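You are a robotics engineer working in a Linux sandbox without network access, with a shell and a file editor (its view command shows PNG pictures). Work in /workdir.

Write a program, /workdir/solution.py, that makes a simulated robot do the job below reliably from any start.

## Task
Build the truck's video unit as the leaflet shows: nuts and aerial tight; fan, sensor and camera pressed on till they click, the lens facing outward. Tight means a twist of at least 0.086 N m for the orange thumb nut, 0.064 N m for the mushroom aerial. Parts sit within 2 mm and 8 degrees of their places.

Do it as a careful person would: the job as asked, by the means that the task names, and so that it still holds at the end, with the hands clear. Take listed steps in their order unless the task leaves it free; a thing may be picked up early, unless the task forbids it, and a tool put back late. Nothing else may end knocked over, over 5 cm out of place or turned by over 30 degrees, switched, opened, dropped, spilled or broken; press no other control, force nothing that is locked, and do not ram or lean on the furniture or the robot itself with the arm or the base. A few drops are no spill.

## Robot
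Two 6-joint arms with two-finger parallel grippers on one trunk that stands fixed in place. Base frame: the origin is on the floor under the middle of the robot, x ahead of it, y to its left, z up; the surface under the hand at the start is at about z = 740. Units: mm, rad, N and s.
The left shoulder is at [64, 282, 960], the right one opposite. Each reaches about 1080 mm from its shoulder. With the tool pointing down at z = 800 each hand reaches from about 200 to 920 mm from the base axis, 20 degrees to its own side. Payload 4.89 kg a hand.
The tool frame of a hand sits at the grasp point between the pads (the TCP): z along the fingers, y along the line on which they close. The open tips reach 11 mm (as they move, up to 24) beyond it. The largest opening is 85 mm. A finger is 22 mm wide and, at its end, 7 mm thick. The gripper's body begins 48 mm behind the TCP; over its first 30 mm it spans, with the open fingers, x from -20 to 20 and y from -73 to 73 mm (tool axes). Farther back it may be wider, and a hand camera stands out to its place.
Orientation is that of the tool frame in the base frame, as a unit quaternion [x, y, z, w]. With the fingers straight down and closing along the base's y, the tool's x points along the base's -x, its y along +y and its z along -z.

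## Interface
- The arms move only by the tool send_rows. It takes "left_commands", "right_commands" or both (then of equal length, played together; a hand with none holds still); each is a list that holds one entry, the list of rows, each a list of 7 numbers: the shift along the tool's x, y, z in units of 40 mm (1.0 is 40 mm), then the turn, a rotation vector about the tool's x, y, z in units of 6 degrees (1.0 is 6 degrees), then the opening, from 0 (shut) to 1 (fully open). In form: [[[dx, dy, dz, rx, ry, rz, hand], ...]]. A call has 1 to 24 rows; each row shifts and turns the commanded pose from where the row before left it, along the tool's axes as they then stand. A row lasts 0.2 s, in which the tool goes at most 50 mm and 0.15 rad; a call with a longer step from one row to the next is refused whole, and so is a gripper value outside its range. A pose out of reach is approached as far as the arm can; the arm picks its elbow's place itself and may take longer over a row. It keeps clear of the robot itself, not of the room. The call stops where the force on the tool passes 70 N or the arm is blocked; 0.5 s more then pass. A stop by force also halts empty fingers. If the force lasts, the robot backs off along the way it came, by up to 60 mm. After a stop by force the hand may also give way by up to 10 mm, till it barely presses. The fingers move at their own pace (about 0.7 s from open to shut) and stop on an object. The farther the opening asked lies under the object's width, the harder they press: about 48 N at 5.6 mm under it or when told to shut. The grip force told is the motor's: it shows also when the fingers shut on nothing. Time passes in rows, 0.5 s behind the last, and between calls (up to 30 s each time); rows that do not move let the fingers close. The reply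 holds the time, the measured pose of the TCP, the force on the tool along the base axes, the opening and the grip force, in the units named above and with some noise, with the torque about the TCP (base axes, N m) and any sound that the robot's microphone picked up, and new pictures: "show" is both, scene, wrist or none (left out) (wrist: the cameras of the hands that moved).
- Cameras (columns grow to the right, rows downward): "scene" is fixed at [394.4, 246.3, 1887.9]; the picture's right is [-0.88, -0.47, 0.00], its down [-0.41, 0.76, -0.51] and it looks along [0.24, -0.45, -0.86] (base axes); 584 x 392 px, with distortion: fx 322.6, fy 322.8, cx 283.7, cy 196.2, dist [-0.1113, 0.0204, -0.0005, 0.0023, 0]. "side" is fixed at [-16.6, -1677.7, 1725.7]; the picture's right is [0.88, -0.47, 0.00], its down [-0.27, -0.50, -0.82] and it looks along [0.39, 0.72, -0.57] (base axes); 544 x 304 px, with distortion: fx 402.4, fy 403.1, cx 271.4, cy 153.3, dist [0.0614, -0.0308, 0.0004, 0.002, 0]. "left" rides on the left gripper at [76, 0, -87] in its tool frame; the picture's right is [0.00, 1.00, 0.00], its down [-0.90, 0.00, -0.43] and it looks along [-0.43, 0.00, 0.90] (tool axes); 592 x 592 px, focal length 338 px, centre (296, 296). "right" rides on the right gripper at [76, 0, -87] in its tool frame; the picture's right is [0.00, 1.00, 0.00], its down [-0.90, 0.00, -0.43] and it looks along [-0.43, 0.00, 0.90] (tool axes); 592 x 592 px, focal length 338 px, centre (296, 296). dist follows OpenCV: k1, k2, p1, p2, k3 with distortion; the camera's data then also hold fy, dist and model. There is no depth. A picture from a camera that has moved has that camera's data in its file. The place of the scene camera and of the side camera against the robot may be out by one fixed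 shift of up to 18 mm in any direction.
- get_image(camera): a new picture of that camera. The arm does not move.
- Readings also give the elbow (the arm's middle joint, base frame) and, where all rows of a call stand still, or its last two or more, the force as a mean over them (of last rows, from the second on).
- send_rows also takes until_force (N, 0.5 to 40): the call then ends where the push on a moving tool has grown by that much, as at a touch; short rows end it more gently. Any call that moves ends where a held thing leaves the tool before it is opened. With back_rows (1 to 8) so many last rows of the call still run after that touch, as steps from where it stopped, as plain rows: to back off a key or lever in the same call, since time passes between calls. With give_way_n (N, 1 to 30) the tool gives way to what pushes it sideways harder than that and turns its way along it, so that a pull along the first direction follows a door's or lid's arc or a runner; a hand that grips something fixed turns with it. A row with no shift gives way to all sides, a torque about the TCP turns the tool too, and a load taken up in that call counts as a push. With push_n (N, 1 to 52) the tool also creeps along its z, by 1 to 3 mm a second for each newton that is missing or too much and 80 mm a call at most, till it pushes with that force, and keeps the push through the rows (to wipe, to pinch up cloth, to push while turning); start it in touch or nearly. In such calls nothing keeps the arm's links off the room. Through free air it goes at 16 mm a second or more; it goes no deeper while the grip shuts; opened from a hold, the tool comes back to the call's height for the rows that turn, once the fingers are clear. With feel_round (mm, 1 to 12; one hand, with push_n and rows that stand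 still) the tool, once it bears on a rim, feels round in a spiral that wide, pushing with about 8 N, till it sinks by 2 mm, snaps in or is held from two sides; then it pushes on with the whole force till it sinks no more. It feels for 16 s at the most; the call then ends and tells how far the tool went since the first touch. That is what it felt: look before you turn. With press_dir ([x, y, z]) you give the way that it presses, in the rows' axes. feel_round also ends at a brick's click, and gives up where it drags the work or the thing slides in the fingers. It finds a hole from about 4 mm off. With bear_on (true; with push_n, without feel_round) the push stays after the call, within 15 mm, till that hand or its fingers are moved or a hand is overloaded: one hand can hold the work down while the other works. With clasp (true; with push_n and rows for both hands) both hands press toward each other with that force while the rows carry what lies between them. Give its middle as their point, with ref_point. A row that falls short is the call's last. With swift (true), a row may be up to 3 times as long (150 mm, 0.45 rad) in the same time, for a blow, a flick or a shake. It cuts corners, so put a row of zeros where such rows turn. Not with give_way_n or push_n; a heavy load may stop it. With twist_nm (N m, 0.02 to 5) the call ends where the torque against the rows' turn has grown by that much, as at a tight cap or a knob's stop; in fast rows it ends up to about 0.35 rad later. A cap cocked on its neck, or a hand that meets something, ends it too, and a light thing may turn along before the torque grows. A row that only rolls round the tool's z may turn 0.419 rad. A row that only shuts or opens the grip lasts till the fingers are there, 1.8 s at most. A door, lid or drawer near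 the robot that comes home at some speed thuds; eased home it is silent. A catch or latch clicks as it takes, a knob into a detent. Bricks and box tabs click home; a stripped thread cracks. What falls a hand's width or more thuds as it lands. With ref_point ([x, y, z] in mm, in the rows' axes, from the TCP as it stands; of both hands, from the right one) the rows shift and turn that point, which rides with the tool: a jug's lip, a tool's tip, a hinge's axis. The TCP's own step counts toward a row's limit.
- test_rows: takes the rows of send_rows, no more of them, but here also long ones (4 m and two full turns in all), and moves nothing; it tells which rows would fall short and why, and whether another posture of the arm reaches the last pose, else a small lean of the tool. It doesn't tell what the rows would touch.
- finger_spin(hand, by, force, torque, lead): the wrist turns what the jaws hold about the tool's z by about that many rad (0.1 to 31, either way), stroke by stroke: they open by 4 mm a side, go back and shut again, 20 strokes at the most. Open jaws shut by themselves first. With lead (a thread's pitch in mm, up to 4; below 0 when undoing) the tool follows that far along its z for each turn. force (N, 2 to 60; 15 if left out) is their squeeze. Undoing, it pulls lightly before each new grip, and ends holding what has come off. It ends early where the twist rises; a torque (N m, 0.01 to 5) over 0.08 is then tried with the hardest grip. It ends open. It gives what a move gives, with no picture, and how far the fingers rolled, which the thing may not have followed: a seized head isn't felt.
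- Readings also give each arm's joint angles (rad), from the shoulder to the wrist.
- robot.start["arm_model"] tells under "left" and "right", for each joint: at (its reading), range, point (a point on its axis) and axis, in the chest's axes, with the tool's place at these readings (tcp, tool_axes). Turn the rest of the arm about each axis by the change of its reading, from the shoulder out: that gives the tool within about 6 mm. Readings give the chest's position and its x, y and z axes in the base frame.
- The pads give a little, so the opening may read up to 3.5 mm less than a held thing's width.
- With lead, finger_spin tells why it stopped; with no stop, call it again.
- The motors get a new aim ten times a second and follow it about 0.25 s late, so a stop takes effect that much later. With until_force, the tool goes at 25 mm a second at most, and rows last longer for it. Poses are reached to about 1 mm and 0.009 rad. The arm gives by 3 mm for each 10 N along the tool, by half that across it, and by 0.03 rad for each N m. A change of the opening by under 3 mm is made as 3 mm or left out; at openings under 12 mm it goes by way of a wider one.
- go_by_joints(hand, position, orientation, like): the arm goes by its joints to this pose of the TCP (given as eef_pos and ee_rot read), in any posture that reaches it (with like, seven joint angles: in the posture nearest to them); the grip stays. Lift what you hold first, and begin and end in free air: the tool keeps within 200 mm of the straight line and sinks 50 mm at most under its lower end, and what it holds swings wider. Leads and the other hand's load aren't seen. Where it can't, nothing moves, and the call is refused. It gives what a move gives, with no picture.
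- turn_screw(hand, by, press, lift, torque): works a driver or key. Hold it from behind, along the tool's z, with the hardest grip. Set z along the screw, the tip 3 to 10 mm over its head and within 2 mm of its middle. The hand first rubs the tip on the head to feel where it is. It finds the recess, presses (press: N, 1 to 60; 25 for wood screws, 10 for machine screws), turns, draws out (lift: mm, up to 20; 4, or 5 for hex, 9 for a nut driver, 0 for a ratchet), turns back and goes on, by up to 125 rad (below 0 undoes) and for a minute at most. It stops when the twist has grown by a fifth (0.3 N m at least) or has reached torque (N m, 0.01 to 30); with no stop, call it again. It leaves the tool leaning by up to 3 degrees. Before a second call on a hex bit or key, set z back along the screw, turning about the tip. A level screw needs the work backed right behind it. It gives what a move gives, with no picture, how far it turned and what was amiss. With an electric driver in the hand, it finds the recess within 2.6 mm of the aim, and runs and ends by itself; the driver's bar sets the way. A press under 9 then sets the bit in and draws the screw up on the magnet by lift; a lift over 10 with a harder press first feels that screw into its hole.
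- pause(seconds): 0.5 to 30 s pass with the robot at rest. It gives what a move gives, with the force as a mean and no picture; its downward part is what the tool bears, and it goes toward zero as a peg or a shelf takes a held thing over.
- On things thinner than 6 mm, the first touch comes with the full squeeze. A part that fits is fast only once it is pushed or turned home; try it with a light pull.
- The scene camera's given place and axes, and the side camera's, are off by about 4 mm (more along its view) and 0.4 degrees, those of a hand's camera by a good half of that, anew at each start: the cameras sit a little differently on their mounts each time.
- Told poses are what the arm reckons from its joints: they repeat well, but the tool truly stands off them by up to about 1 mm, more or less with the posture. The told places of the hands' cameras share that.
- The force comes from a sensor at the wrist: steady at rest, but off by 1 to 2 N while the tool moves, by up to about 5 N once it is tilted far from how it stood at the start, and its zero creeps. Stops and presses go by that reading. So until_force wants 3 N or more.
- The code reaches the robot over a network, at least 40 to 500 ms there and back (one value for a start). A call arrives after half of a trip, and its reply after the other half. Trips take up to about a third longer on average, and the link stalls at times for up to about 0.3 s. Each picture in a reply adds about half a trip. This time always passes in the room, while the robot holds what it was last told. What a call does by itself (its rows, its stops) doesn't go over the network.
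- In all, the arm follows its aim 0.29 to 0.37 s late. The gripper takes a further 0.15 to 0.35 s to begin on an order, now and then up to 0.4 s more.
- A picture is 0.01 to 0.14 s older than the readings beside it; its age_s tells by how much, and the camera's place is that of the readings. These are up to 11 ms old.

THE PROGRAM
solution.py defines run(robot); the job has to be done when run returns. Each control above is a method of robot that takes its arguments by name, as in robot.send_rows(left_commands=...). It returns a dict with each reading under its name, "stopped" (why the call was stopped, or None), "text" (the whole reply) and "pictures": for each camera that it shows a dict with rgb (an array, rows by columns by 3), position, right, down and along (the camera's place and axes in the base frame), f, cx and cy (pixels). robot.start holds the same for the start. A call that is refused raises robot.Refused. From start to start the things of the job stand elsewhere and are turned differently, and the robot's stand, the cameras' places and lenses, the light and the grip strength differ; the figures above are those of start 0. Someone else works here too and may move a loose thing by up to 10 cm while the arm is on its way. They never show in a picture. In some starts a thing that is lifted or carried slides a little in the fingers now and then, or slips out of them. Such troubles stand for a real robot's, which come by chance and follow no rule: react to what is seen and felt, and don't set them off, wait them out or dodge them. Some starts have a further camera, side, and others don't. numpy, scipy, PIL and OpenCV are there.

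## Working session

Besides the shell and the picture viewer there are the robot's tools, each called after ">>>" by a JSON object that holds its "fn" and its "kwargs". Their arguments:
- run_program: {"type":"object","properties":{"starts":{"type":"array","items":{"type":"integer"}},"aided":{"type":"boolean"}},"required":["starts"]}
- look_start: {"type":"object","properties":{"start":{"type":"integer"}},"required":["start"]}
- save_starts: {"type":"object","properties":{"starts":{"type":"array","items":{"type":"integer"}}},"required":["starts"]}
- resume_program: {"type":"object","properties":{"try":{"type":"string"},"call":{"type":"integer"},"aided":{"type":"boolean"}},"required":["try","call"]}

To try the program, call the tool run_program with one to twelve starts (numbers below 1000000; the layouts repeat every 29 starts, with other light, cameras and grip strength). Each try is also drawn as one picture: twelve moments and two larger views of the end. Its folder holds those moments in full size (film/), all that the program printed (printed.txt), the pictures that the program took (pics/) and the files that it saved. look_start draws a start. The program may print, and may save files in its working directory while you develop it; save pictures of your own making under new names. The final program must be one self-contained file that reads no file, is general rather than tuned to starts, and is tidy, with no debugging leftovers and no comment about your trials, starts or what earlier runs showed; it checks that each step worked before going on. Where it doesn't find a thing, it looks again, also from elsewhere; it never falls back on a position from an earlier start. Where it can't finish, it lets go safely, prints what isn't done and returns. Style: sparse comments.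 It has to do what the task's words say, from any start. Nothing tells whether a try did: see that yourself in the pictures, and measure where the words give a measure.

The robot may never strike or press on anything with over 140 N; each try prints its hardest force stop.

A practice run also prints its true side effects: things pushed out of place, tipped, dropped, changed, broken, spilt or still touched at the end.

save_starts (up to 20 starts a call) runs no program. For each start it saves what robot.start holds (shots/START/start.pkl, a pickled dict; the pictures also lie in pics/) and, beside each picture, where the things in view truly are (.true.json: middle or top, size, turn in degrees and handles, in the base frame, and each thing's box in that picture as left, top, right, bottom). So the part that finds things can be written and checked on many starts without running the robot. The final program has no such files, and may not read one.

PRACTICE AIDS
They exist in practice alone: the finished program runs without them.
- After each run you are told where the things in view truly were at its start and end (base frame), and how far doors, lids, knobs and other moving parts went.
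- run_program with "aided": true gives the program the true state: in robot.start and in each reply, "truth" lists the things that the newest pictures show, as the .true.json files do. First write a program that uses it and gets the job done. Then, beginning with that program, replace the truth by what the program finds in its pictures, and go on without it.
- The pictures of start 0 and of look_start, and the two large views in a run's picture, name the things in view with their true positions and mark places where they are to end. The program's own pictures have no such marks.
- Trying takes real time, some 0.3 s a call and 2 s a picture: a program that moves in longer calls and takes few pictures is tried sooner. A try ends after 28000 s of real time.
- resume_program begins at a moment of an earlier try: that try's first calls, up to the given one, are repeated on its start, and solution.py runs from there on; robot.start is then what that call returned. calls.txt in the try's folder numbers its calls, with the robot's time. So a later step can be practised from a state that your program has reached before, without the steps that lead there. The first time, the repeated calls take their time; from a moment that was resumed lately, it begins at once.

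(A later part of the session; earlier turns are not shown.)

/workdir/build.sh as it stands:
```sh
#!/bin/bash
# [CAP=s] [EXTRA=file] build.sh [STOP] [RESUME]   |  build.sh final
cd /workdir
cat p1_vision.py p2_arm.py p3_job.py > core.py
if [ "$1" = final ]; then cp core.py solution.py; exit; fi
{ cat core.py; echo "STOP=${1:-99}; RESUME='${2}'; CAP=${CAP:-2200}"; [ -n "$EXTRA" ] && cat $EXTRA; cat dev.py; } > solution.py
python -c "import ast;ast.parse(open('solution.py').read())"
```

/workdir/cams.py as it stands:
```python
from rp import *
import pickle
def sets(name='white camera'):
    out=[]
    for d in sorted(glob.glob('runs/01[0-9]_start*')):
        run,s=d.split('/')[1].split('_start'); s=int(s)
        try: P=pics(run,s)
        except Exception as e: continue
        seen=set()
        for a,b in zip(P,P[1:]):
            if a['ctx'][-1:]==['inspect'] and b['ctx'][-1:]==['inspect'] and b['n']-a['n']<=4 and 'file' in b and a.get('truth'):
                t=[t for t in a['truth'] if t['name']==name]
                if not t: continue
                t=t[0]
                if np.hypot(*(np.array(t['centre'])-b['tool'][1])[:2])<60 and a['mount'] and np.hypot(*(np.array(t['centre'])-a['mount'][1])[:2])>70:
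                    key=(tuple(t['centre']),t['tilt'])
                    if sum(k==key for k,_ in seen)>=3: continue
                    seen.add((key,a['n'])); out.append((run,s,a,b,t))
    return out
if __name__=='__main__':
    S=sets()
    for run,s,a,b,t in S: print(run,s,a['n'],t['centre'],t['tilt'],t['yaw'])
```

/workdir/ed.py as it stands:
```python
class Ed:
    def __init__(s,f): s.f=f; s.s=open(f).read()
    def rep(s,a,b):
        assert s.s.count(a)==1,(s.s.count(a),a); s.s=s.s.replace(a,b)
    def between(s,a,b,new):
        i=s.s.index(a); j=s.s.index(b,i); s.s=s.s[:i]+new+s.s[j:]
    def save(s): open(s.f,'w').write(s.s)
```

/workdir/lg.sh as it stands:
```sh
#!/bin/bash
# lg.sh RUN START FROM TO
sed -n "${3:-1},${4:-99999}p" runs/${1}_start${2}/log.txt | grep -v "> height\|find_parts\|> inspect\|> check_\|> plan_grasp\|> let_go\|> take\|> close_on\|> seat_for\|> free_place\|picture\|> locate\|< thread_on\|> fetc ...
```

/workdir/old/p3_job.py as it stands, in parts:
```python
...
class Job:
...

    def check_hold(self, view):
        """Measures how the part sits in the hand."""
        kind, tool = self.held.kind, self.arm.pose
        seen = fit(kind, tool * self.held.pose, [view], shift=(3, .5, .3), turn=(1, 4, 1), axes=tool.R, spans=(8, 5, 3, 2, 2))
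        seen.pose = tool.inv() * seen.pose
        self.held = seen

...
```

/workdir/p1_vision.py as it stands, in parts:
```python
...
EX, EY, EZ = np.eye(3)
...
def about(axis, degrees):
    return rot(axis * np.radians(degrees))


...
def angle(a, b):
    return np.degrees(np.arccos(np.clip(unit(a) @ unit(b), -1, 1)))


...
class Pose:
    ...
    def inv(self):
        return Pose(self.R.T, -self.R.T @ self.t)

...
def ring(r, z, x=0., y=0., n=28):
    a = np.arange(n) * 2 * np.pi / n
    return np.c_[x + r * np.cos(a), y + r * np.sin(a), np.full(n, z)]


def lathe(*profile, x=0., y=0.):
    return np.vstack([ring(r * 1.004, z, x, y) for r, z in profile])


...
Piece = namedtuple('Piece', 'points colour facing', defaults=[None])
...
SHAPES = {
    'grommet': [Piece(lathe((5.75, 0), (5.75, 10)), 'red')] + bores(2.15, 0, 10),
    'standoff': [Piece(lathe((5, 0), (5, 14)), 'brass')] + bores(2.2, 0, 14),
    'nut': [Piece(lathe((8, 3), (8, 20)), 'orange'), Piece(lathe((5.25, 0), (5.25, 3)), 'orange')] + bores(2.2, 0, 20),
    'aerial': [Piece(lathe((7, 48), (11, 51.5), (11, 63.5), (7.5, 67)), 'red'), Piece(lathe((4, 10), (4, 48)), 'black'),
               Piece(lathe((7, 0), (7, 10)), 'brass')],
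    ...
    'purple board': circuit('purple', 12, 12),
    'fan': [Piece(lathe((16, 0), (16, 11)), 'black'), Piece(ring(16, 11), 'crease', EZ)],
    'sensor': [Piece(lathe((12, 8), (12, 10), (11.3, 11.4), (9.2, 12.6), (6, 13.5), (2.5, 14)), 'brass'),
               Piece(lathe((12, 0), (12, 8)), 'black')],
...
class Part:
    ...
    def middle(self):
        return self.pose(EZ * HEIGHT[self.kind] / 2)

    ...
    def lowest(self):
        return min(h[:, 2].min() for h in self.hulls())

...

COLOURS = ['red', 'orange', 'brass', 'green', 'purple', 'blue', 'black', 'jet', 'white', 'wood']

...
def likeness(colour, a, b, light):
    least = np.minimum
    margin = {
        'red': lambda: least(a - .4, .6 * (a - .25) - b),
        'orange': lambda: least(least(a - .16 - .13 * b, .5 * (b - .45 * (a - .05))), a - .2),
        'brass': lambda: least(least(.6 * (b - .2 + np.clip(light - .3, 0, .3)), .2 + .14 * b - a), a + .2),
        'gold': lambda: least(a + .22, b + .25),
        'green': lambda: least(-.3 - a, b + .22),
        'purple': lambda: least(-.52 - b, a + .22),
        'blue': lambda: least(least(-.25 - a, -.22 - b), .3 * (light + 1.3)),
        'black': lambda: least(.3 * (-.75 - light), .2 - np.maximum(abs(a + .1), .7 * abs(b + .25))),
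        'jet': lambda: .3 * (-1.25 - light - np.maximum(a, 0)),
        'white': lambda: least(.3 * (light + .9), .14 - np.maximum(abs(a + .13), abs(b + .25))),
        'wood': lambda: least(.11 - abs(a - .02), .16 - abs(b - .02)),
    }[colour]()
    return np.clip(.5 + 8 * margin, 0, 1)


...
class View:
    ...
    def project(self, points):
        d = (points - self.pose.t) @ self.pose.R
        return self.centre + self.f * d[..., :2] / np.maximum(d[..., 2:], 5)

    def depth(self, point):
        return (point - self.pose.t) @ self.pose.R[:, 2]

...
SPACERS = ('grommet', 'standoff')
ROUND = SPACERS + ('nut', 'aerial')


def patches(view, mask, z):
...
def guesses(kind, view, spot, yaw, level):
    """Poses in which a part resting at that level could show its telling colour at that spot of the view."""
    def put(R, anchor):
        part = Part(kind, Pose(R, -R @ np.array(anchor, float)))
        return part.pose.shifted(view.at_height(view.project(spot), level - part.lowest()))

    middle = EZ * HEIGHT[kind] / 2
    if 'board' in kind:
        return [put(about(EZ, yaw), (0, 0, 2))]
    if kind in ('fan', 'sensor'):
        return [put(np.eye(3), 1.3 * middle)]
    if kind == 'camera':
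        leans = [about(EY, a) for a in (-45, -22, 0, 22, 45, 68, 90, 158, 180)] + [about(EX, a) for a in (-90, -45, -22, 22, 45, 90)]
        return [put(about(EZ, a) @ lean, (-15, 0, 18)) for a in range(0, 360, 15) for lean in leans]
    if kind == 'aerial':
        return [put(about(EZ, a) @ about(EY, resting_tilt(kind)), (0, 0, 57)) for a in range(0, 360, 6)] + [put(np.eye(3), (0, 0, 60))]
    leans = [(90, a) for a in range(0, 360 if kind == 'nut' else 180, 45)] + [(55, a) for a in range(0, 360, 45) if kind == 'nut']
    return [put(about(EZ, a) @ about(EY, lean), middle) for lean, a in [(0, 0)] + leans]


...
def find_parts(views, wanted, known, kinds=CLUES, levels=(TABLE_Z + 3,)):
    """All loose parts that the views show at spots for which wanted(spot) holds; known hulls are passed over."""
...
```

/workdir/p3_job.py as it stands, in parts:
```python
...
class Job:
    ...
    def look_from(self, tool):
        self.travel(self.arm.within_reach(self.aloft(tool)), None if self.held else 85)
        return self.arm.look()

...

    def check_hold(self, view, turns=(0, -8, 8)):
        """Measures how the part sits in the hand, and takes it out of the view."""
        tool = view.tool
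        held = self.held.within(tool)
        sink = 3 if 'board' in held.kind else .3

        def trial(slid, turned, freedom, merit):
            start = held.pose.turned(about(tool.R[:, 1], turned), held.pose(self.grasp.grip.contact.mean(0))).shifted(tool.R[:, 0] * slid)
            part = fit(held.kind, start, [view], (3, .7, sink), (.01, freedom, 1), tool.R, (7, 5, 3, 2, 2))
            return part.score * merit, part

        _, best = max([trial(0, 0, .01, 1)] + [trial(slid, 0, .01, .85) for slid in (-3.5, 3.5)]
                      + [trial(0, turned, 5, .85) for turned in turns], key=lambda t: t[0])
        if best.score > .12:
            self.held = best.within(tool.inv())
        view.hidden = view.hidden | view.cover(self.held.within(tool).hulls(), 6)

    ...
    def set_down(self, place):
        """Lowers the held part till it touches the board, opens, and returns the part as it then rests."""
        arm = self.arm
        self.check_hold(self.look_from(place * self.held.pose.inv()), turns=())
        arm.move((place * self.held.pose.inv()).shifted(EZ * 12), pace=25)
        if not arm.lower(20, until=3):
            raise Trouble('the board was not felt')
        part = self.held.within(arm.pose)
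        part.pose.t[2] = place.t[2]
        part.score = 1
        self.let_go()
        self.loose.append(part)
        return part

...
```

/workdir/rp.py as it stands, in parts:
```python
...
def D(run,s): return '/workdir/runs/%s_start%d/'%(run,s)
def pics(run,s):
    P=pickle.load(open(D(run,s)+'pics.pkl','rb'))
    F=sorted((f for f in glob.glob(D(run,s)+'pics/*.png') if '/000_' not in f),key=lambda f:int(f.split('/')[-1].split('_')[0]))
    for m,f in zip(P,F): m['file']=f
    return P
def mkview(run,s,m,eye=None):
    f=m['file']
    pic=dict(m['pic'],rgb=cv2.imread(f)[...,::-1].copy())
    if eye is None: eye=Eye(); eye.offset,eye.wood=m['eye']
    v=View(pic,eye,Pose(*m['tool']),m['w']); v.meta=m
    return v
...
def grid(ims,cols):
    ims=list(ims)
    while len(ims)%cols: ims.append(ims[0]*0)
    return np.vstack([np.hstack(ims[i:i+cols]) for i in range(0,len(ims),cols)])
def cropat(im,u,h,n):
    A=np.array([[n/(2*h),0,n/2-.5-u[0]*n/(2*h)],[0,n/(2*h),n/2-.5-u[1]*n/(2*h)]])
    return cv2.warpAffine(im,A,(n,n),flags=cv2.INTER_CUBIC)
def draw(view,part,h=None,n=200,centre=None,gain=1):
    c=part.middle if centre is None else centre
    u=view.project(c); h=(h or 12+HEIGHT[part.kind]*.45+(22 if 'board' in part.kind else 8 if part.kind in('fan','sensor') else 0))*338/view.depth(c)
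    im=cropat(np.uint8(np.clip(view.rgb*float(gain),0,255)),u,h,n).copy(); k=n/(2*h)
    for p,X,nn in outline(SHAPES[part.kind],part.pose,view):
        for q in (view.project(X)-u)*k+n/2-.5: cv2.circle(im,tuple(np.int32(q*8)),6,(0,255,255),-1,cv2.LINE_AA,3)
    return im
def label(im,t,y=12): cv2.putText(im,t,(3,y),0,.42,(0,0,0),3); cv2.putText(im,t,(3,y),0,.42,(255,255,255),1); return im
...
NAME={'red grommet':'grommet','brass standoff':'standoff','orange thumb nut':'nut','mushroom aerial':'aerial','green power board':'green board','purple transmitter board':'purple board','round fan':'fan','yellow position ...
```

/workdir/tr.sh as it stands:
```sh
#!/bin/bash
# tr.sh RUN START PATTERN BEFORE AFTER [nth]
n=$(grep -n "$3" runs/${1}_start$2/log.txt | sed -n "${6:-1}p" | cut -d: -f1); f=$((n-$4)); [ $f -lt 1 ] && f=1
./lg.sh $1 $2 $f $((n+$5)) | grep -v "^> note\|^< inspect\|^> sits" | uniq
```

```bash
cd /workdir && python - <<'E'
from ed import Ed
e=Ed('p3_job.py')
e.rep("    def check_hold(self, view, turns=(0, -8, 8)):","    def check_hold(self, view):")
e.rep("self.check_hold(self.look_from(place * self.held.pose.inv()), turns=())","self.check_hold(self.look_from(place * self.held.pose.inv()))")
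e.rep("""        sink = 3 if 'board' in held.kind else .3
""","""        sink = 3 if 'board' in held.kind else .3
        turns = (0, -8, 8) if held.kind in DISCS else ()
""")
e.save()
e=Ed('p1_vision.py')
e.rep("ROUND = SPACERS + ('nut', 'aerial')\n","ROUND = SPACERS + ('nut', 'aerial')\nDISCS = ('fan', 'sensor')\n")
e.rep("if kind in ('fan', 'sensor'):","if kind in DISCS:")
e.save()
E
./build.sh 99; cat > c5.py <<'E'
from cams import *
import time,sys
name=sys.argv[1]; kind=NAME[name]
S=sets(name); ims=[]; seen=set()
for run,s,a,b,t in S:
    if (s,t['tilt']//3) in seen and t['tilt']<3: continue
    seen.add((s,t['tilt']//3))
    V=[mkview(run,s,m) for m in (a,b)]
    c=np.array(t['centre']); t0=time.time()
    F=find_parts(V,lambda p:np.hypot(*(p-c)[:2])<30,[],[kind])
    o=' '.join('[s%.2f tilt%.0f d%s low%.1f]'%(p.score,angle(p.axis,EZ),np.round(p.middle-c,1),p.lowest()) for p in F)
    print(run,s,a['n'],t['tilt'],o,'%.1fs'%(time.time()-t0))
    if F and (t['tilt']>3 or angle(F[0].axis,EZ)>4): ims+=[label(draw(v,F[0],27,220,gain=float(sys.argv[2])),'%d %d t%d'%(s,a['n'],t['tilt'])) for v in V]
save(grid(ims[:24],6))
E
python c5.py 'round fan' 1.7
```

```text
010 0 160 0 [s0.40 tilt1 d[0.6 1.5 1.2] low746.5] 0.0s
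010 12 442 0 [s0.23 tilt8 d[ 1.5 -0.4 -3.5] low739.8] 0.0s
010 13 552 0 [s0.32 tilt12 d[ 1.4  0.7 -0.9] low741.5] 0.0s
010 19 372 0 [s0.39 tilt5 d[-1.2  0.6  0.5] low744.5] 0.0s
010 26 215 0 [s0.28 tilt5 d[ 1.4 -0.4 -2. ] low742.1] 0.0s
010 3 173 0 [s0.24 tilt27 d[ 1.5  2.  -0.5] low738.3] 0.0s
010 6 140 14 [s0.26 tilt17 d[ 1.7 -1.3 -3.7] low735.5] 0.0s
011 21 476 0 [s0.36 tilt4 d[-0.1 -0.9  1.1] low739.6] 0.0s
012 16 513 19 [s0.33 tilt2 d[0.2 1.8 0.9] low744.7] 0.0s
012 20 141 21 [s0.19 tilt6 d[-0.  -0.5 -2.7] low741.1] 0.0s
012 20 521 20 [s0.27 tilt14 d[ 1.5  0.5 -4.9] low736.7] 0.0s
012 25 566 0 [s0.45 tilt0 d[-0.6  1.  -0.3] low745.1] 0.0s
012 6 149 14  0.0s
012 6 553 14 [s0.38 tilt15 d[ 1.  0. -0.] low739.5] 0.0s
012 7 64 0 [s0.39 tilt4 d[ 0.6 -0.9  0.7] low745.1] 0.0s
```

View /workdir/v/a.png

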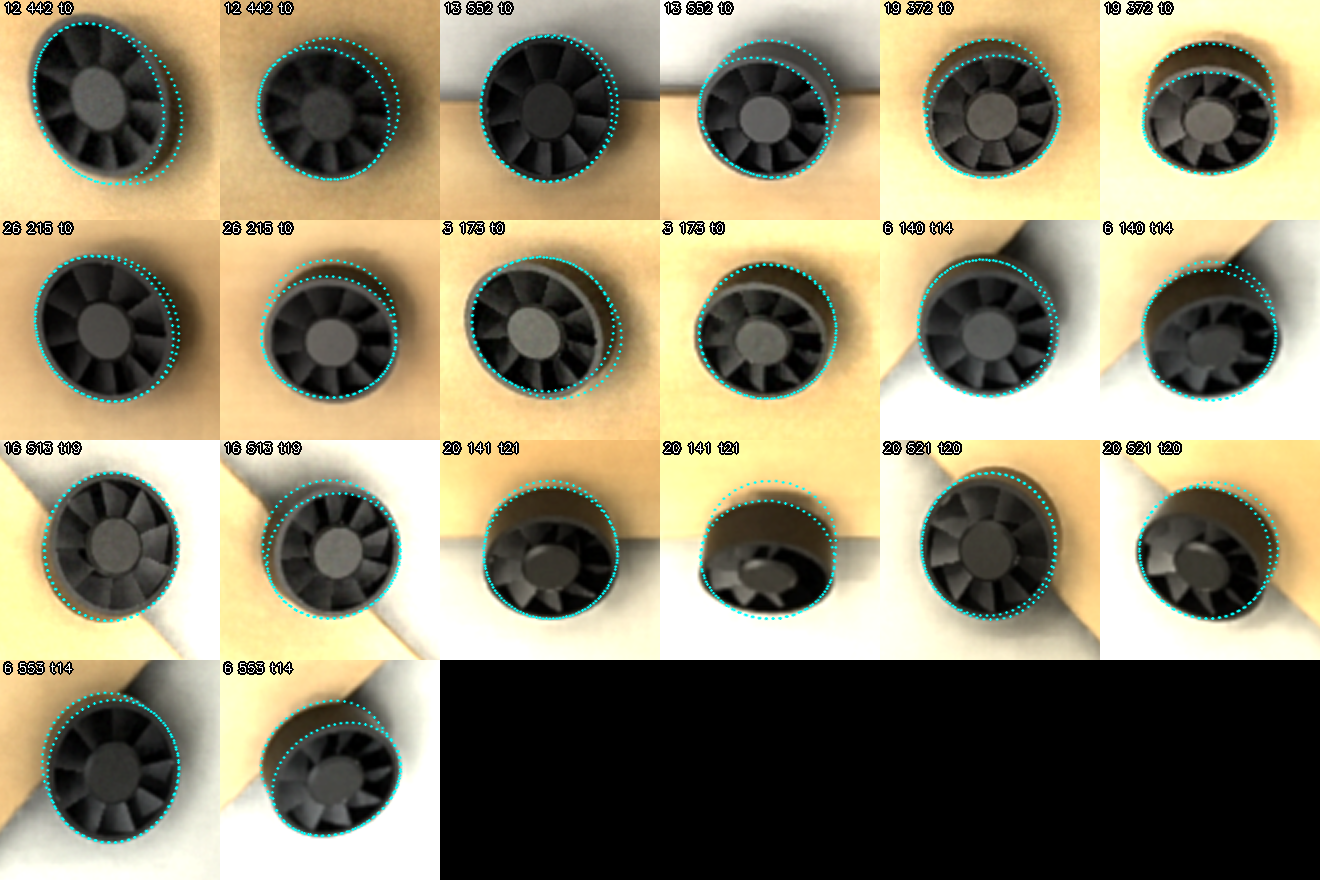

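```bash
cd /workdir && python - <<'E'
from ed import Ed
e=Ed('p1_vision.py')
e.rep("""    'fan': [Piece(lathe((16, 0), (16, 11)), 'black'), Piece(ring(16, 11), 'crease', EZ)],
""","""    'fan': [Piece(lathe((16, 0), (16, 11)), 'dark'), Piece(ring(14.6, 11), 'hole', EZ), Piece(ring(6, 10.5), 'crease', EZ)],
""")
e.rep("""        'jet': lambda""","""        'dark': lambda: .3 * (-.65 - light),
        'jet': lambda""")
e.rep("'black', 'jet', 'white', 'wood']","'black', 'dark', 'jet', 'white', 'wood']")
e.rep("""        return [put(np.eye(3), 1.3 * middle)]
""","""        return [put(about(EZ, a) @ about(EY, lean), 1.3 * middle) for lean, a in [(0, 0)] + [(20, a) for a in range(0, 360, 45)]]
""")
e.save()
E
./build.sh 99; cat > c6.py <<'E'
from cams import *
import sys,itertools
S=sets('round fan'); D=[]
for run,s,a,b,t in S: D.append(([mkview(run,s,m) for m in (a,b)],t,(run,s,a['n'])))
print(len(D))
def ev(show=False):
    E=[];Sc=[];Z=[]
    for V,t,k in D:
        c=np.array(t['centre']); F=find_parts(V,lambda p:np.hypot(*(p-c)[:2])<30,[],['fan'])
        if not F: E.append(30); Sc.append(0); Z.append(0); continue
        p=F[0]; E.append(abs(angle(p.axis,EZ)-t['tilt'])); Sc.append(p.score); Z.append(p.middle[2]-c[2])
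        if show: print(k,t['tilt'],'%.0f s%.2f'%(angle(p.axis,EZ),p.score),np.round(p.middle-c,1))
    return 'tilt err mean %.1f max %.1f score %.3f z %.2f+-%.2f'%(np.mean(E),np.max(E),np.mean(Sc),np.mean(Z),np.std(Z))
for ri,rh,zh in [(14.6,6,10.5),(14.3,6,10.5),(14.9,6,10.5),(14.6,5.7,10.5),(14.6,6.3,10.5),(14.6,6,11),(14.6,6,10),(14.6,6,9)]:
    SHAPES['fan'][1:]=[Piece(ring(ri,11),'hole',EZ),Piece(ring(rh,zh),'crease',EZ)]
    print(ri,rh,zh,ev())
E
python c6.py
```

```text
42
14.6 6 10.5 tilt err mean 4.9 max 30.0 score 0.435 z 0.35+-0.72
14.3 6 10.5 tilt err mean 3.6 max 30.0 score 0.461 z 0.49+-0.75
14.9 6 10.5 tilt err mean 6.3 max 30.0 score 0.360 z 0.41+-0.80
14.6 5.7 10.5 tilt err mean 4.9 max 30.0 score 0.420 z 0.30+-0.70
14.6 6.3 10.5 tilt err mean 5.1 max 30.0 score 0.435 z 0.32+-0.70
14.6 6 11 tilt err mean 4.8 max 30.0 score 0.438 z 0.32+-0.71
14.6 6 10 tilt err mean 5.0 max 30.0 score 0.430 z 0.35+-0.72
14.6 6 9 tilt err mean 5.0 max 30.0 score 0.423 z 0.29+-0.72
```

```bash
cd /workdir && sed -i '/^for ri,rh,zh/,$d' c6.py && cat >> c6.py <<'E'
for R,ri,rh,zh in [(16,14,6,11),(16,13.7,6,11),(16,14.2,6.15,11),(15.8,14,6.15,11),(16.2,14,6.15,11)]:
    SHAPES['fan'][:]=[Piece(lathe((R,0),(R,11)),'dark'),Piece(ring(ri,11),'hole',EZ),Piece(ring(rh,zh),'crease',EZ)]
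    print(R,ri,rh,zh,ev())
SHAPES['fan'][:]=[Piece(lathe((16,0),(16,11)),'dark'),Piece(ring(14,11),'hole',EZ),Piece(ring(6.1,11),'crease',EZ)]
ev(True)
E
python c6.py
```

```text
42
16 14 6 11 tilt err mean 4.7 max 30.0 score 0.409 z 0.62+-0.79
16 13.7 6 11 tilt err mean 6.2 max 30.0 score 0.335 z 0.61+-1.06
16 14.2 6.15 11 tilt err mean 3.8 max 30.0 score 0.456 z 0.52+-0.75
15.8 14 6.15 11 tilt err mean 4.4 max 30.0 score 0.420 z 0.84+-0.82
16.2 14 6.15 11 tilt err mean 5.0 max 30.0 score 0.376 z 0.37+-0.79
('010', 0, 160) 0 2 s0.47 [0.7 1.5 1.5]
('010', 0, 440) 0 2 s0.43 [0.1 1.7 2. ]
('010', 0, 471) 0 3 s0.44 [0.  1.7 1.3]
('010', 0, 633) 0 2 s0.39 [0.8 2.  1.4]
('010', 12, 442) 0 2 s0.38 [ 0.5  0.2 -0.2]
('010', 12, 505) 0 1 s0.38 [0.5 0.1 0.2]
('010', 12, 534) 0 2 s0.34 [ 0.7  0.7 -0.7]
('010', 13, 552) 0 3 s0.43 [ 1.7  0.2 -0.3]
('010', 19, 372) 0 2 s0.62 [-1.3  0.6  0.4]
('010', 19, 494) 0 2 s0.59 [-1.   1.1  0.1]
('010', 19, 526) 0 2 s0.63 [-1.1  1.3  0.4]
('010', 19, 568) 0 2 s0.60 [-1.1  1.3  0.3]
('010', 26, 215) 0 2 s0.50 [1.5 0.7 1. ]
('010', 26, 282) 0 3 s0.49 [1.7 0.5 0.2]
('010', 26, 662) 0 3 s0.37 [1.8 1.4 0. ]
('010', 3, 173) 0 2 s0.53 [0.7 1.5 1.9]
('010', 3, 434) 0 2 s0.51 [0.9 1.5 1.7]
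('010', 3, 475) 0 3 s0.45 [0.5 0.6 1.6]
('010', 6, 140) 14 13 s0.44 [0.8 0.8 2. ]
('011', 0, 527) 0 2 s0.41 [0.5 2.1 1.3]
('011', 13, 502) 0 2 s0.42 [-1.5  0.5  0.9]
('011', 21, 476) 0 3 s0.39 [ 0.2 -0.7  0.5]
('011', 26, 197) 0 3 s0.48 [1.7 0.1 0.5]
('011', 26, 469) 0 3 s0.39 [ 1.8  0.1 -0.3]
('012', 12, 425) 0 1 s0.41 [ 0.2 -0.1 -0.4]
('012', 12, 444) 0 1 s0.39 [ 0.2 -0.1 -0.1]
('012', 12, 462) 0 1 s0.37 [ 0.4  0.1 -0.2]
('012', 16, 513) 19 17 s0.54 [0.1 1.6 0.4]
('012', 19, 483) 0 2 s0.46 [-1.1  0.2 -0.5]
('012', 20, 141) 21 22 s0.44 [ 0.1 -0.3  1.2]
('012', 20, 521) 20 18 s0.44 [ 0.2 -0.1  1.9]
('012', 25, 566) 0 3 s0.45 [-0.5  1.2 -0.2]
('012', 3, 165) 0 2 s0.52 [0.8 0.7 1.2]
('012', 3, 473) 0 3 s0.44 [1.1 1.6 0.6]
('012', 6, 149) 14 14 s0.45 [0.9 1.1 1.6]
('012', 6, 553) 14 12 s0.36 [1.  0.2 1.5]
('012', 7, 64) 0 2 s0.41 [ 0.7 -1.   1. ]
('012', 7, 484) 0 2 s0.41 [ 0.2  0.3 -0.4]
```

```bash
cd /workdir && python - <<'E'
from ed import Ed
e=Ed('p1_vision.py')
e.rep("Piece(ring(14.6, 11), 'hole', EZ), Piece(ring(6, 10.5), 'crease', EZ)","Piece(ring(14.35, 11), 'hole', EZ), Piece(ring(6.1, 11), 'crease', EZ)")
e.save()
E
./build.sh 99; cat > c7.py <<'E'
from cams import *
import sys,itertools
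name=sys.argv[1]; kind=NAME[name]; ims=[]; E=[]
for run,s,a,b,t in sets(name):
    V=[mkview(run,s,m) for m in (a,b)]
    c=np.array(t['centre']); F=find_parts(V,lambda p:np.hypot(*(p-c)[:2])<30,[],[kind])
    F.sort(key=lambda p:np.linalg.norm(p.middle-c))
    if not F:
        print(run,s,a['n'],'none',t['tilt'],np.round(b['tool'][1]-c)); ims+=[label(cropat(v.rgb,v.project(c),35*338/v.depth(c),220),'%d %d none'%(s,a['n'])) for v in V]; continue
    p=F[0]; tl=angle(p.axis,EZ); tr=t['tilt']
    if kind in SPACERS: tl,tr=min(tl,180-tl),min(tr,180-tr)
    e=abs(tl-tr); E.append((e,p.score))
    if e>float(sys.argv[2]) or np.linalg.norm(p.middle-c)>float(sys.argv[3]):
        print(run,s,a['n'],t['tilt'],'%.0f s%.2f'%(tl,p.score),np.round(p.middle-c,1)); ims+=[label(draw(v,p,None,220,gain=1.3),'%d %d t%d e%d'%(s,a['n'],t['tilt'],tl)) for v in V]
print(len(E),np.mean(E,0),np.min(E,0))
if ims: save(grid(ims[:24],6),'v/%s.png'%kind.split()[0])
E
python c7.py 'round fan' 3 3.5; python c7.py 'yellow position sensor' 4 3.5;  python c7.py 'green power board' 2 3.5; python c7.py 'purple transmitter board' 2 5
```

```text
010 12 534 0 4 s0.36 [ 0.5  0.7 -0.5]
011 13 680 none 0 [-26. -46.  74.]
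011 13 765 none 0 [-29. -14.  74.]
011 13 772 none 0 [-18. -29.  74.]
011 26 701 none 0 [-34. -35.  76.]
38 [0.96 0.52] [0.16 0.36]
010 3 203 0 4 s0.31 [0.7 1.1 0.7]
011 26 532 0 6 s0.37 [1.6 0.2 0.9]
32 [2.59 0.4 ] [0.57 0.26]
011 13 680 none 0 [-26. -47. 102.]
011 13 765 none 0 [-29. -15. 102.]
011 13 772 none 0 [-18. -30. 102.]
011 26 701 none 0 [-34. -35. 104.]
25 [0.43 0.46] [0.03 0.31]
011 13 680 none 0 [-26. -46.  82.]
011 13 765 none 0 [-29. -14.  82.]
011 13 772 none 0 [-18. -29.  82.]
011 26 701 none 0 [-34. -35.  84.]
012 16 343 0 0 s0.35 [-0.4  0.2 -5.1]
27 [0.47 0.4 ] [0.07 0.24]
```

```bash
cd /workdir && python c7.py 'red grommet' 10 3.5; python c7.py 'brass standoff' 10 3.5;  python c7.py 'orange thumb nut' 9 3.5; python c7.py 'mushroom aerial' 4 5
```

```text
31 [2.49 0.57] [0.34 0.45]
011 13 680 none 0 [-42. -23.  98.]
011 26 657 none 0 [-45. -34. 102.]
011 26 701 none 0 [-52. -14. 101.]
011 26 798 none 0 [-43. -34. 101.]
38 [2.61 0.36] [0.44 0.22]
010 12 471 0 4 s0.43 [ 2.3  0.7 -2.9]
57 [1.95 0.5 ] [0.07 0.26]
010 0 1728 none 0 [ 2. 28. 66.]
010 13 1955 none 0 [-1. 31. 66.]
010 19 1891 none 0 [ 1. 31. 66.]
010 3 1681 none 0 [ -1. -30.  68.]
40 [0.64 0.42] [0.02 0.29]
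```

```bash
cd /workdir && ./tr.sh 012 20 "did not get the standoff" 10 90 | grep -v "^< note" | cut -c1-200
```

```text
< locate <standoff 747.6 190.9 752.7 ax[-0. -0. 1.] s0.43 low745.7> truth [747.0, 190.0, 753.0] tilt 0 yaw -119.0
< plan_grasp G(P(747.6 190.9 772.5|z[ 0. 0. -1.] h-176) w10 cost0.1 risk0.0)
#223 t293.6 left=1 -> [746.5, 191.1, 830.9] F[0.0, 0.6, 0.8] w16.8 
#224 t294.6 left=1 -> [747.1, 190.9, 789.0] F[-0.3, 0.8, 1.0] w16.8 
#225 t296.5 left=6 until_force=4 -> [747.7, 191.6, 772.5] F[-0.1, 0.2, 1.6] w16.8 
#226 t297.9 left=1 -> [747.6, 191.5, 772.5] F[-0.2, 0.4, 1.3] w0.0 
!!! TROUBLE the fingers did not get the standoff
> recover []
#227 t299.3 left=1 -> [747.6, 191.5, 772.5] F[-0.1, 0.1, 1.2] w8.0 
#228 t300.7 left=3 -> [747.4, 191.1, 830.2] F[-0.5, 0.5, 0.0] w8.0 
CHECKPOINT call 228 step 6 t301 cpu 11
> install [6]
#229 t301.8 left=2 -> [746.7, 192.0, 899.6] F[-0.2, 0.0, 0.1] w8.0 
#230 t304.6 left=10 -> [428.3, 429.5, 1048.4] F[-0.1, 0.0, 0.5] w8.0 
#231 t308.7 right=12 -> [844.1, -231.8, 845.7] F[0.0, -0.2, 0.6] w85.1 
#234 t312.1 right=2 -> [806.3, -168.1, 845.9] F[0.0, -0.4, 0.5] w85.1 
< locate <standoff 786.5 -191.6 754.0 ax[-0. 0. 1.] s0.40 low747.0> truth [786.0, -191.0, 753.0] tilt 0 yaw -116.0
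< plan_grasp G(P(786.5 -191.6 773.8|z[ 0. -0. -1.] h96) w10 cost2.5 risk1.2)
#237 t315.9 right=6 -> [788.8, -192.7, 831.2] F[0.3, 0.8, 0.1] w17.3 
#238 t318.5 right=9 until_force=5 -> [788.5, -192.6, 789.5] F[0.1, -0.1, 0.8] w17.3 
#239 t319.4 right=1 -> [788.6, -192.6, 789.6] F[0.2, 0.0, 0.6] w17.3 
#240 t320.4 right=1 -> [787.1, -192.5, 789.7] F[0.1, 0.3, 0.9] w17.3 
#241 t321.4 right=1 -> [786.6, -191.7, 790.6] F[0.1, 0.1, 0.4] w17.3 
#242 t323.3 right=6 until_force=4 -> [786.9, -192.0, 773.3] F[-0.4, -0.1, 0.5] w17.3 
#243 t324.9 right=1 -> [787.0, -191.9, 773.3] F[0.2, -0.2, 0.6] w9.6 
< close_on <standoff 0.2 0.0 19.3 ax[ 0. -0. -1.] s0.00 low12.3>
> thread_on [Step('standoff', 20, 20, 12, 12, 37, 40)]
< seat_for [P(20.0 20.0 12.0|z[0. 0. 1.] h80), 0]
#244 t326.3 right=3 -> [787.2, -191.9, 832.9] F[0.2, -0.2, 0.2] w9.6 
#245 t328.1 right=5 -> [726.1, 14.3, 833.4] F[0.1, -0.4, 0.0] w9.6 
< check_hold <standoff 1.0 0.0 19.3 ax[-0.12 0. -0.99] s0.44 low11.8>
< check_mount P(716.3 53.9 752.0|z[ 0. -0. 1.] h-90) yaw -89.92 True
#248 t330.5 right=1 -> [739.2, 34.3, 833.3] F[0.0, 0.0, 0.3] w9.6 
#249 t331.4 right=1 -> [739.2, 34.3, 825.3] F[-0.3, 0.1, 0.7] w9.6 
#250 t332.4 right=1 -> [736.9, 35.0, 826.2] F[-0.1, -0.3, 0.2] w9.6 
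#251 t333.4 right=1 -> [737.0, 34.9, 826.0] F[-0.2, -0.1, 0.5] w9.6 
#252 t334.3 right=1 -> [735.6, 34.8, 826.4] F[0.0, -0.4, 0.2] w9.6 
#253 t335.3 right=1 -> [736.3, 35.5, 826.2] F[-0.3, -0.1, -0.2] w9.6 
#255 t338.4 right=6 until_force=8 -> [736.3, 36.1, 816.7] F[-1.4, 2.7, 5.8] w9.6 
< height 38.42
#256 t341.4 right=11 push_n=12 -> [736.3, 35.3, 805.6] F[-3.6, -1.5, 11.6] w9.6 T[0.06, 0.08, 0.01] 
< height 27.33
#257 t343.8 right=1 -> [736.2, 35.3, 805.7] F[0.0, -0.2, 0.5] w16.3 
> confirm [Step('standoff', 20, 20, 12, 12, 37, 40), P(20.0 20.0 12.0|z[0. 0. 1.] h80)]
#258 t345.0 right=2 -> [736.3, 35.1, 832.7] F[-0.3, -0.2, 0.2] w16.8 
#259 t346.8 right=2 -> [736.7, 20.9, 833.9] F[0.3, 0.2, 0.0] w84.8 
< check_mount P(716.7 53.3 752.0|z[ 0. -0. 1.] h-90) yaw -90.05 True
< sits True
CHECKPOINT call 261 step 7 t348 cpu 12
> install [7]
#262 t352.4 right=17 -> [883.9, -128.3, 847.2] F[-0.4, 0.5, 0.0] w84.8 
#265 t354.9 right=2 -> [814.1, -155.3, 847.2] F[0.4, -0.1, 0.5] w84.8 
< locate <standoff 835.4 -176.3 746.0 ax[ 1. 0.08 -0. ] s0.27 low741.0> truth [835.0, -176.0, 745.0] tilt 90 yaw 95.0
< plan_grasp G(P(843.3 -175.6 766.5|z[ 0. -0. -1.] h-175) w10 cost14.6 risk6.9)
#268 t358.6 right=5 -> [843.7, -175.4, 832.6] F[-0.1, 0.2, 0.4] w16.8 
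#269 t361.5 right=11 until_force=5 -> [843.5, -175.7, 789.9] F[0.0, 0.3, -0.2] w16.8 stopped in row 11 (right hand): TOUCH
!!! TROUBLE the hand met something near the standoff
> recover []
#270 t362.9 right=3 -> [843.0, -175.7, 832.8] F[0.5, 0.2, -0.1] w16.8 
CHECKPOINT call 270 step 7 t363 cpu 13
```

```bash
cd /workdir && ./tr.sh 012 20 "hand met something" 0 75 | grep -v "^< note" | cut -c1-200; ./tr.sh 012 7 "hand met something" 8 25 | grep -v "^< note" | cut -c1-200; python - <<'E'
from rp import *
for s,name,n0 in ((20,'brass standoff',226),(12,'red grommet',71),(25,'red grommet',125)):
    P=pics('012',s); last={}
    for m in P:
        if abs(m['n']-n0)<130 and m.get('truth'):
            L=sorted(tuple(t['centre']) for t in m['truth'] if t['name']==name)
            if abs(m['n']-n0)<12 or m['ctx'][-1]=='inspect': print(s,m['n'],L)
E
```

```text
!!! TROUBLE the hand met something near the standoff
> recover []
#270 t362.9 right=3 -> [843.0, -175.7, 832.8] F[0.5, 0.2, -0.1] w16.8 
CHECKPOINT call 270 step 7 t363 cpu 13
> install [7]
#271 t364.0 right=2 -> [843.5, -176.2, 901.0] F[0.3, -0.1, -0.1] w16.8 
#272 t367.3 right=12 -> [429.0, -428.0, 1050.4] F[0.5, -0.2, -0.1] w16.8 
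#273 t370.6 left=12 -> [802.8, 152.1, 846.1] F[-0.3, 0.4, 0.1] w85.1 
#276 t373.1 left=2 -> [729.7, 167.1, 846.0] F[0.1, -0.1, 0.4] w85.1 
#279 t376.5 left=4 -> [850.3, 70.0, 847.0] F[-0.4, 0.5, 1.0] w85.1 
#282 t379.2 left=2 -> [777.5, 84.8, 846.6] F[0.1, 0.2, 1.0] w85.1 
< locate <standoff 795.4 108.7 752.7 ax[-0. -0. 1.] s0.42 low745.7> truth [795.0, 108.0, 753.0] tilt 0 yaw -120.0
< plan_grasp G(P(795.4 108.7 772.5|z[ 0. 0. -1.] h-177) w10 cost0.0 risk0.0)
#285 t383.1 left=5 -> [794.9, 109.0, 831.7] F[-0.7, 0.6, 0.3] w16.8 
#286 t384.0 left=1 -> [795.4, 108.9, 789.9] F[-0.2, 0.1, 0.7] w16.8 
#287 t386.0 left=6 until_force=4 -> [795.0, 109.0, 773.0] F[-0.3, 0.3, 0.9] w16.8 
#288 t387.4 left=1 -> [795.0, 109.0, 773.1] F[-0.3, 0.3, 1.3] w9.9 
< close_on <standoff -0.3 0.0 20.4 ax[-0. -0. -1.] s0.00 low13.4>
> thread_on [Step('standoff', -20, 20, 12, 12, 30.299999999999997, 33.3)]
< seat_for [P(-20.0 20.0 12.0|z[0. 0. 1.] h160), 0]
#289 t388.8 left=3 -> [795.1, 108.8, 834.5] F[-0.2, 0.9, -0.5] w9.9 
#290 t390.9 left=7 -> [736.5, 88.1, 834.2] F[-0.2, 0.8, 0.0] w9.9 
< check_hold <standoff -0.6 0.1 20.4 ax[-0. 0. -1.] s0.49 low13.4>
< check_mount P(716.6 54.2 750.7|z[ 0. -0. 1.] h-90) yaw -90.07 True
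#293 t393.3 left=1 -> [736.2, 73.8, 834.0] F[-0.3, 0.5, -0.4] w9.9 
#294 t394.3 left=1 -> [736.1, 72.8, 820.1] F[-0.8, 0.3, 0.6] w9.9 
#295 t395.3 left=1 -> [736.4, 73.9, 819.7] F[-0.3, 0.4, 1.0] w9.9 
#297 t398.4 left=6 until_force=8 -> [736.5, 74.1, 807.6] F[0.2, 0.4, 1.2] w9.9 
< height 29.48
#298 t400.1 left=5 until_force=8 -> [736.5, 73.7, 790.0] F[-1.0, 0.7, 4.0] w9.9 
< height 11.88
#299 t401.5 left=1 -> [736.4, 73.9, 788.1] F[-0.1, 0.0, 0.5] w16.8 
> confirm [Step('standoff', -20, 20, 12, 12, 30.299999999999997, 33.3), P(-20.0 20.0 12.0|z[0. 0. 1.] h160)]
#300 t402.7 left=2 -> [736.0, 74.0, 831.1] F[-0.7, 0.7, 0.0] w16.8 
#301 t404.5 left=2 -> [745.7, 83.6, 832.9] F[-0.2, 0.2, 0.3] w85.1 
< check_mount P(716.6 54.3 750.7|z[ 0. -0. 1.] h-90) yaw -90.13 True
< sits True
CHECKPOINT call 303 step 8 t406 cpu 14
> install [8]
#304 t407.1 left=2 -> [745.4, 83.4, 899.6] F[0.0, 0.4, 0.4] w84.8 
#305 t410.2 left=11 -> [428.2, 429.7, 1047.5] F[0.1, 0.1, 0.2] w85.1 
< locate <nut 673.3 -210.2 747.3 ax[-0.99 0.15 0. ] s0.36 low739.3> truth [674.0, -211.0, 748.0] tilt 90 yaw -99.0
< plan_grasp G(P(671.0 -212.4 768.7|z[ 0.02 0.11 -0.99] h171) w16 cost20.8 risk19.9)
#392 t707.7 right=8 -> [670.8, -213.4, 839.8] F[-2.2, -3.4, 5.9] w25.6 
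#393 t709.2 right=11 until_force=5 -> [671.5, -213.5, 832.9] F[-0.6, -1.2, 3.5] w26.0 stopped in row 4 (right hand): TOUCH
!!! TROUBLE the hand met something near the nut
> recover []
#394 t710.2 right=1 -> [671.1, -212.2, 836.0] F[0.5, 0.3, 2.8] w25.6 
CHECKPOINT call 394 step 11 t710 cpu 25
> install [11]
#395 t711.8 right=4 -> [728.1, -248.1, 843.5] F[-0.9, 0.0, -0.3] w85.2 
#398 t714.3 right=2 -> [689.1, -184.7, 843.8] F[-0.6, -0.5, 0.0] w85.2 
< locate <nut 674.6 -201.1 747.3 ax[-1. 0.01 -0. ] s0.44 low739.3> truth [675.0, -202.0, 748.0] tilt 90 yaw -90.0
< plan_grasp G(P(674.6 -197.5 766.8|z[-0.01 -0.47 -0.88] h-91) w20 cost16.4 risk0.0)
#401 t721.5 right=19 -> [673.5, -196.2, 832.6] F[-0.3, -0.5, 0.3] w27.2 
#402 t722.7 right=2 -> [673.1, -197.0, 785.6] F[-0.4, -0.5, 0.3] w27.2 
#403 t723.7 right=1 -> [674.2, -197.0, 786.0] F[-0.7, -0.8, 0.5] w27.2 
#404 t724.7 right=1 -> [674.1, -197.0, 787.1] F[-0.5, -0.6, 0.2] w27.2 
#405 t725.7 right=1 -> [674.9, -197.8, 787.0] F[-0.7, -0.6, 0.3] w27.2 
#406 t727.9 right=7 until_force=4 -> [674.8, -197.7, 766.8] F[-0.8, -0.6, 0.4] w27.2 
20 114 [(639.0, 175.0, 753.0), (747.0, 190.0, 753.0), (786.0, -191.0, 753.0), (835.0, -176.0, 745.0)]
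20 117 [(639.0, 175.0, 753.0), (747.0, 190.0, 753.0), (786.0, -191.0, 753.0)]
20 141 [(639.0, 175.0, 753.0), (747.0, 190.0, 753.0), (786.0, -191.0, 753.0), (835.0, -176.0, 745.0)]
20 144 [(639.0, 175.0, 753.0), (747.0, 190.0, 753.0), (786.0, -191.0, 753.0), (835.0, -176.0, 745.0)]
20 167 [(639.0, 175.0, 753.0), (747.0, 190.0, 753.0), (835.0, -176.0, 745.0)]
20 170 [(639.0, 175.0, 753.0), (747.0, 190.0, 753.0), (835.0, -176.0, 745.0)]
20 194 [(639.0, 175.0, 753.0), (747.0, 190.0, 753.0), (835.0, -176.0, 745.0)]
20 197 [(639.0, 175.0, 753.0), (747.0, 190.0, 753.0), (835.0, -176.0, 745.0)]
20 216 [(696.0, 74.0, 770.0), (747.0, 190.0, 753.0), (835.0, -176.0, 745.0)]
20 219 [(696.0, 74.0, 770.0), (747.0, 190.0, 753.0), (835.0, -176.0, 745.0)]
20 222 [(696.0, 74.0, 770.0), (747.0, 190.0, 753.0), (835.0, -176.0, 745.0)]
20 233 [(696.0, 74.0, 770.0), (786.0, -191.0, 753.0), (794.0, 109.0, 753.0), (835.0, -176.0, 745.0)]
20 236 [(696.0, 74.0, 770.0), (786.0, -191.0, 753.0), (794.0, 109.0, 753.0), (835.0, -176.0, 745.0)]
20 264 [(697.0, 73.0, 770.0), (795.0, 108.0, 753.0), (835.0, -176.0, 745.0)]
20 267 [(697.0, 73.0, 770.0), (736.0, 33.0, 770.0), (795.0, 108.0, 753.0), (835.0, -176.0, 745.0)]
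20 275 [(697.0, 73.0, 770.0), (736.0, 33.0, 770.0), (795.0, 108.0, 753.0), (835.0, -176.0, 745.0)]
20 278 [(697.0, 73.0, 770.0), (736.0, 33.0, 770.0), (795.0, 108.0, 753.0), (835.0, -176.0, 745.0)]
20 281 [(697.0, 73.0, 770.0), (736.0, 33.0, 770.0), (795.0, 108.0, 753.0), (835.0, -176.0, 745.0)]
20 284 [(697.0, 73.0, 770.0), (736.0, 33.0, 770.0), (795.0, 108.0, 753.0), (835.0, -176.0, 745.0)]
20 308 [(697.0, 73.0, 770.0), (736.0, 33.0, 770.0), (736.0, 73.0, 770.0), (835.0, -176.0, 745.0)]
20 311 [(697.0, 73.0, 770.0), (736.0, 33.0, 770.0), (736.0, 73.0, 770.0), (835.0, -176.0, 745.0)]
20 320 [(697.0, 73.0, 770.0), (736.0, 33.0, 770.0), (736.0, 73.0, 770.0), (835.0, -176.0, 745.0)]
20 323 [(697.0, 73.0, 770.0), (736.0, 33.0, 770.0), (736.0, 73.0, 770.0), (835.0, -176.0, 745.0)]Traceback (most recent call last):
  File "<stdin>", line 7, in <module>
IndexError: list index out of range
```

```bash
cd /workdir && ./tr.sh 012 20 "met something over the standoff" 12 22 | grep -v "^< note" | cut -c1-200; python - <<'E'
from rp import *
P=pics('012',20); ims=[]
for m in P:
    if m['n'] in (264,267,308,311):
        v=mkview('012',20,m); ims.append(label(cv2.resize(v.rgb,(480,480)),str(m['n'])))
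        if m['n']==267: print([(t['name'],t['centre'],t['size']) for t in m['truth'] if t['name'] not in NAME])
save(grid(ims[:3],3))
E
```

```text
< locate <standoff 835.2 -176.3 746.0 ax[1. 0.09 0. ] s0.27 low741.0> truth [835.0, -176.0, 745.0] tilt 90 yaw 95.0
< plan_grasp G(P(843.2 -176.6 767.1|z[-0. 0.05 -1. ] h-175) w10 cost24.1 risk6.7)
#312 t421.9 right=6 -> [843.6, -176.6, 835.8] F[0.0, 0.0, 0.6] w17.3 
#313 t424.9 right=11 until_force=5 -> [843.2, -175.9, 783.0] F[0.2, 0.8, 1.8] w17.3 
#314 t425.8 right=1 -> [843.2, -175.9, 783.1] F[-0.3, 0.8, 1.5] w17.3 
#315 t426.8 right=1 -> [843.4, -176.6, 781.8] F[0.2, 0.5, 0.7] w17.3 
#316 t428.5 right=5 until_force=4 -> [843.1, -175.9, 773.9] F[0.5, -0.4, 0.2] w17.3 stopped in row 5 (right hand): TOUCH
!!! TROUBLE the fingers met something over the standoff
> recover []
#317 t430.1 right=4 -> [843.0, -176.2, 834.6] F[0.5, 0.0, -0.3] w17.3 
CHECKPOINT call 317 step 8 t430 cpu 15
> install [8]
#318 t432.1 right=6 -> [890.7, -216.0, 847.1] F[0.0, 0.0, 0.4] w85.1 
#321 t434.6 right=2 -> [852.2, -152.7, 846.6] F[0.3, -0.2, 0.2] w85.1 
< locate <standoff 835.0 -176.5 746.0 ax[ 1. 0.09 -0. ] s0.36 low741.0> truth [835.0, -176.0, 745.0] tilt 90 yaw 95.0
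< plan_grasp G(P(843.0 -176.1 766.6|z[-0. 0.02 -1. ] h-175) w10 cost31.3 risk3.6)
#324 t439.6 right=5 -> [842.5, -177.2, 832.5] F[-0.1, 0.1, 0.5] w17.3 
#325 t442.5 right=11 until_force=5 -> [843.0, -177.0, 781.2] F[-0.3, -0.1, 0.9] w17.3 
#326 t443.5 right=1 -> [842.9, -177.1, 781.1] F[-0.3, -0.4, 0.8] w17.3 
#327 t444.5 right=1 -> [842.9, -177.0, 781.1] F[-0.4, -0.1, 0.9] w17.3 
[]
```

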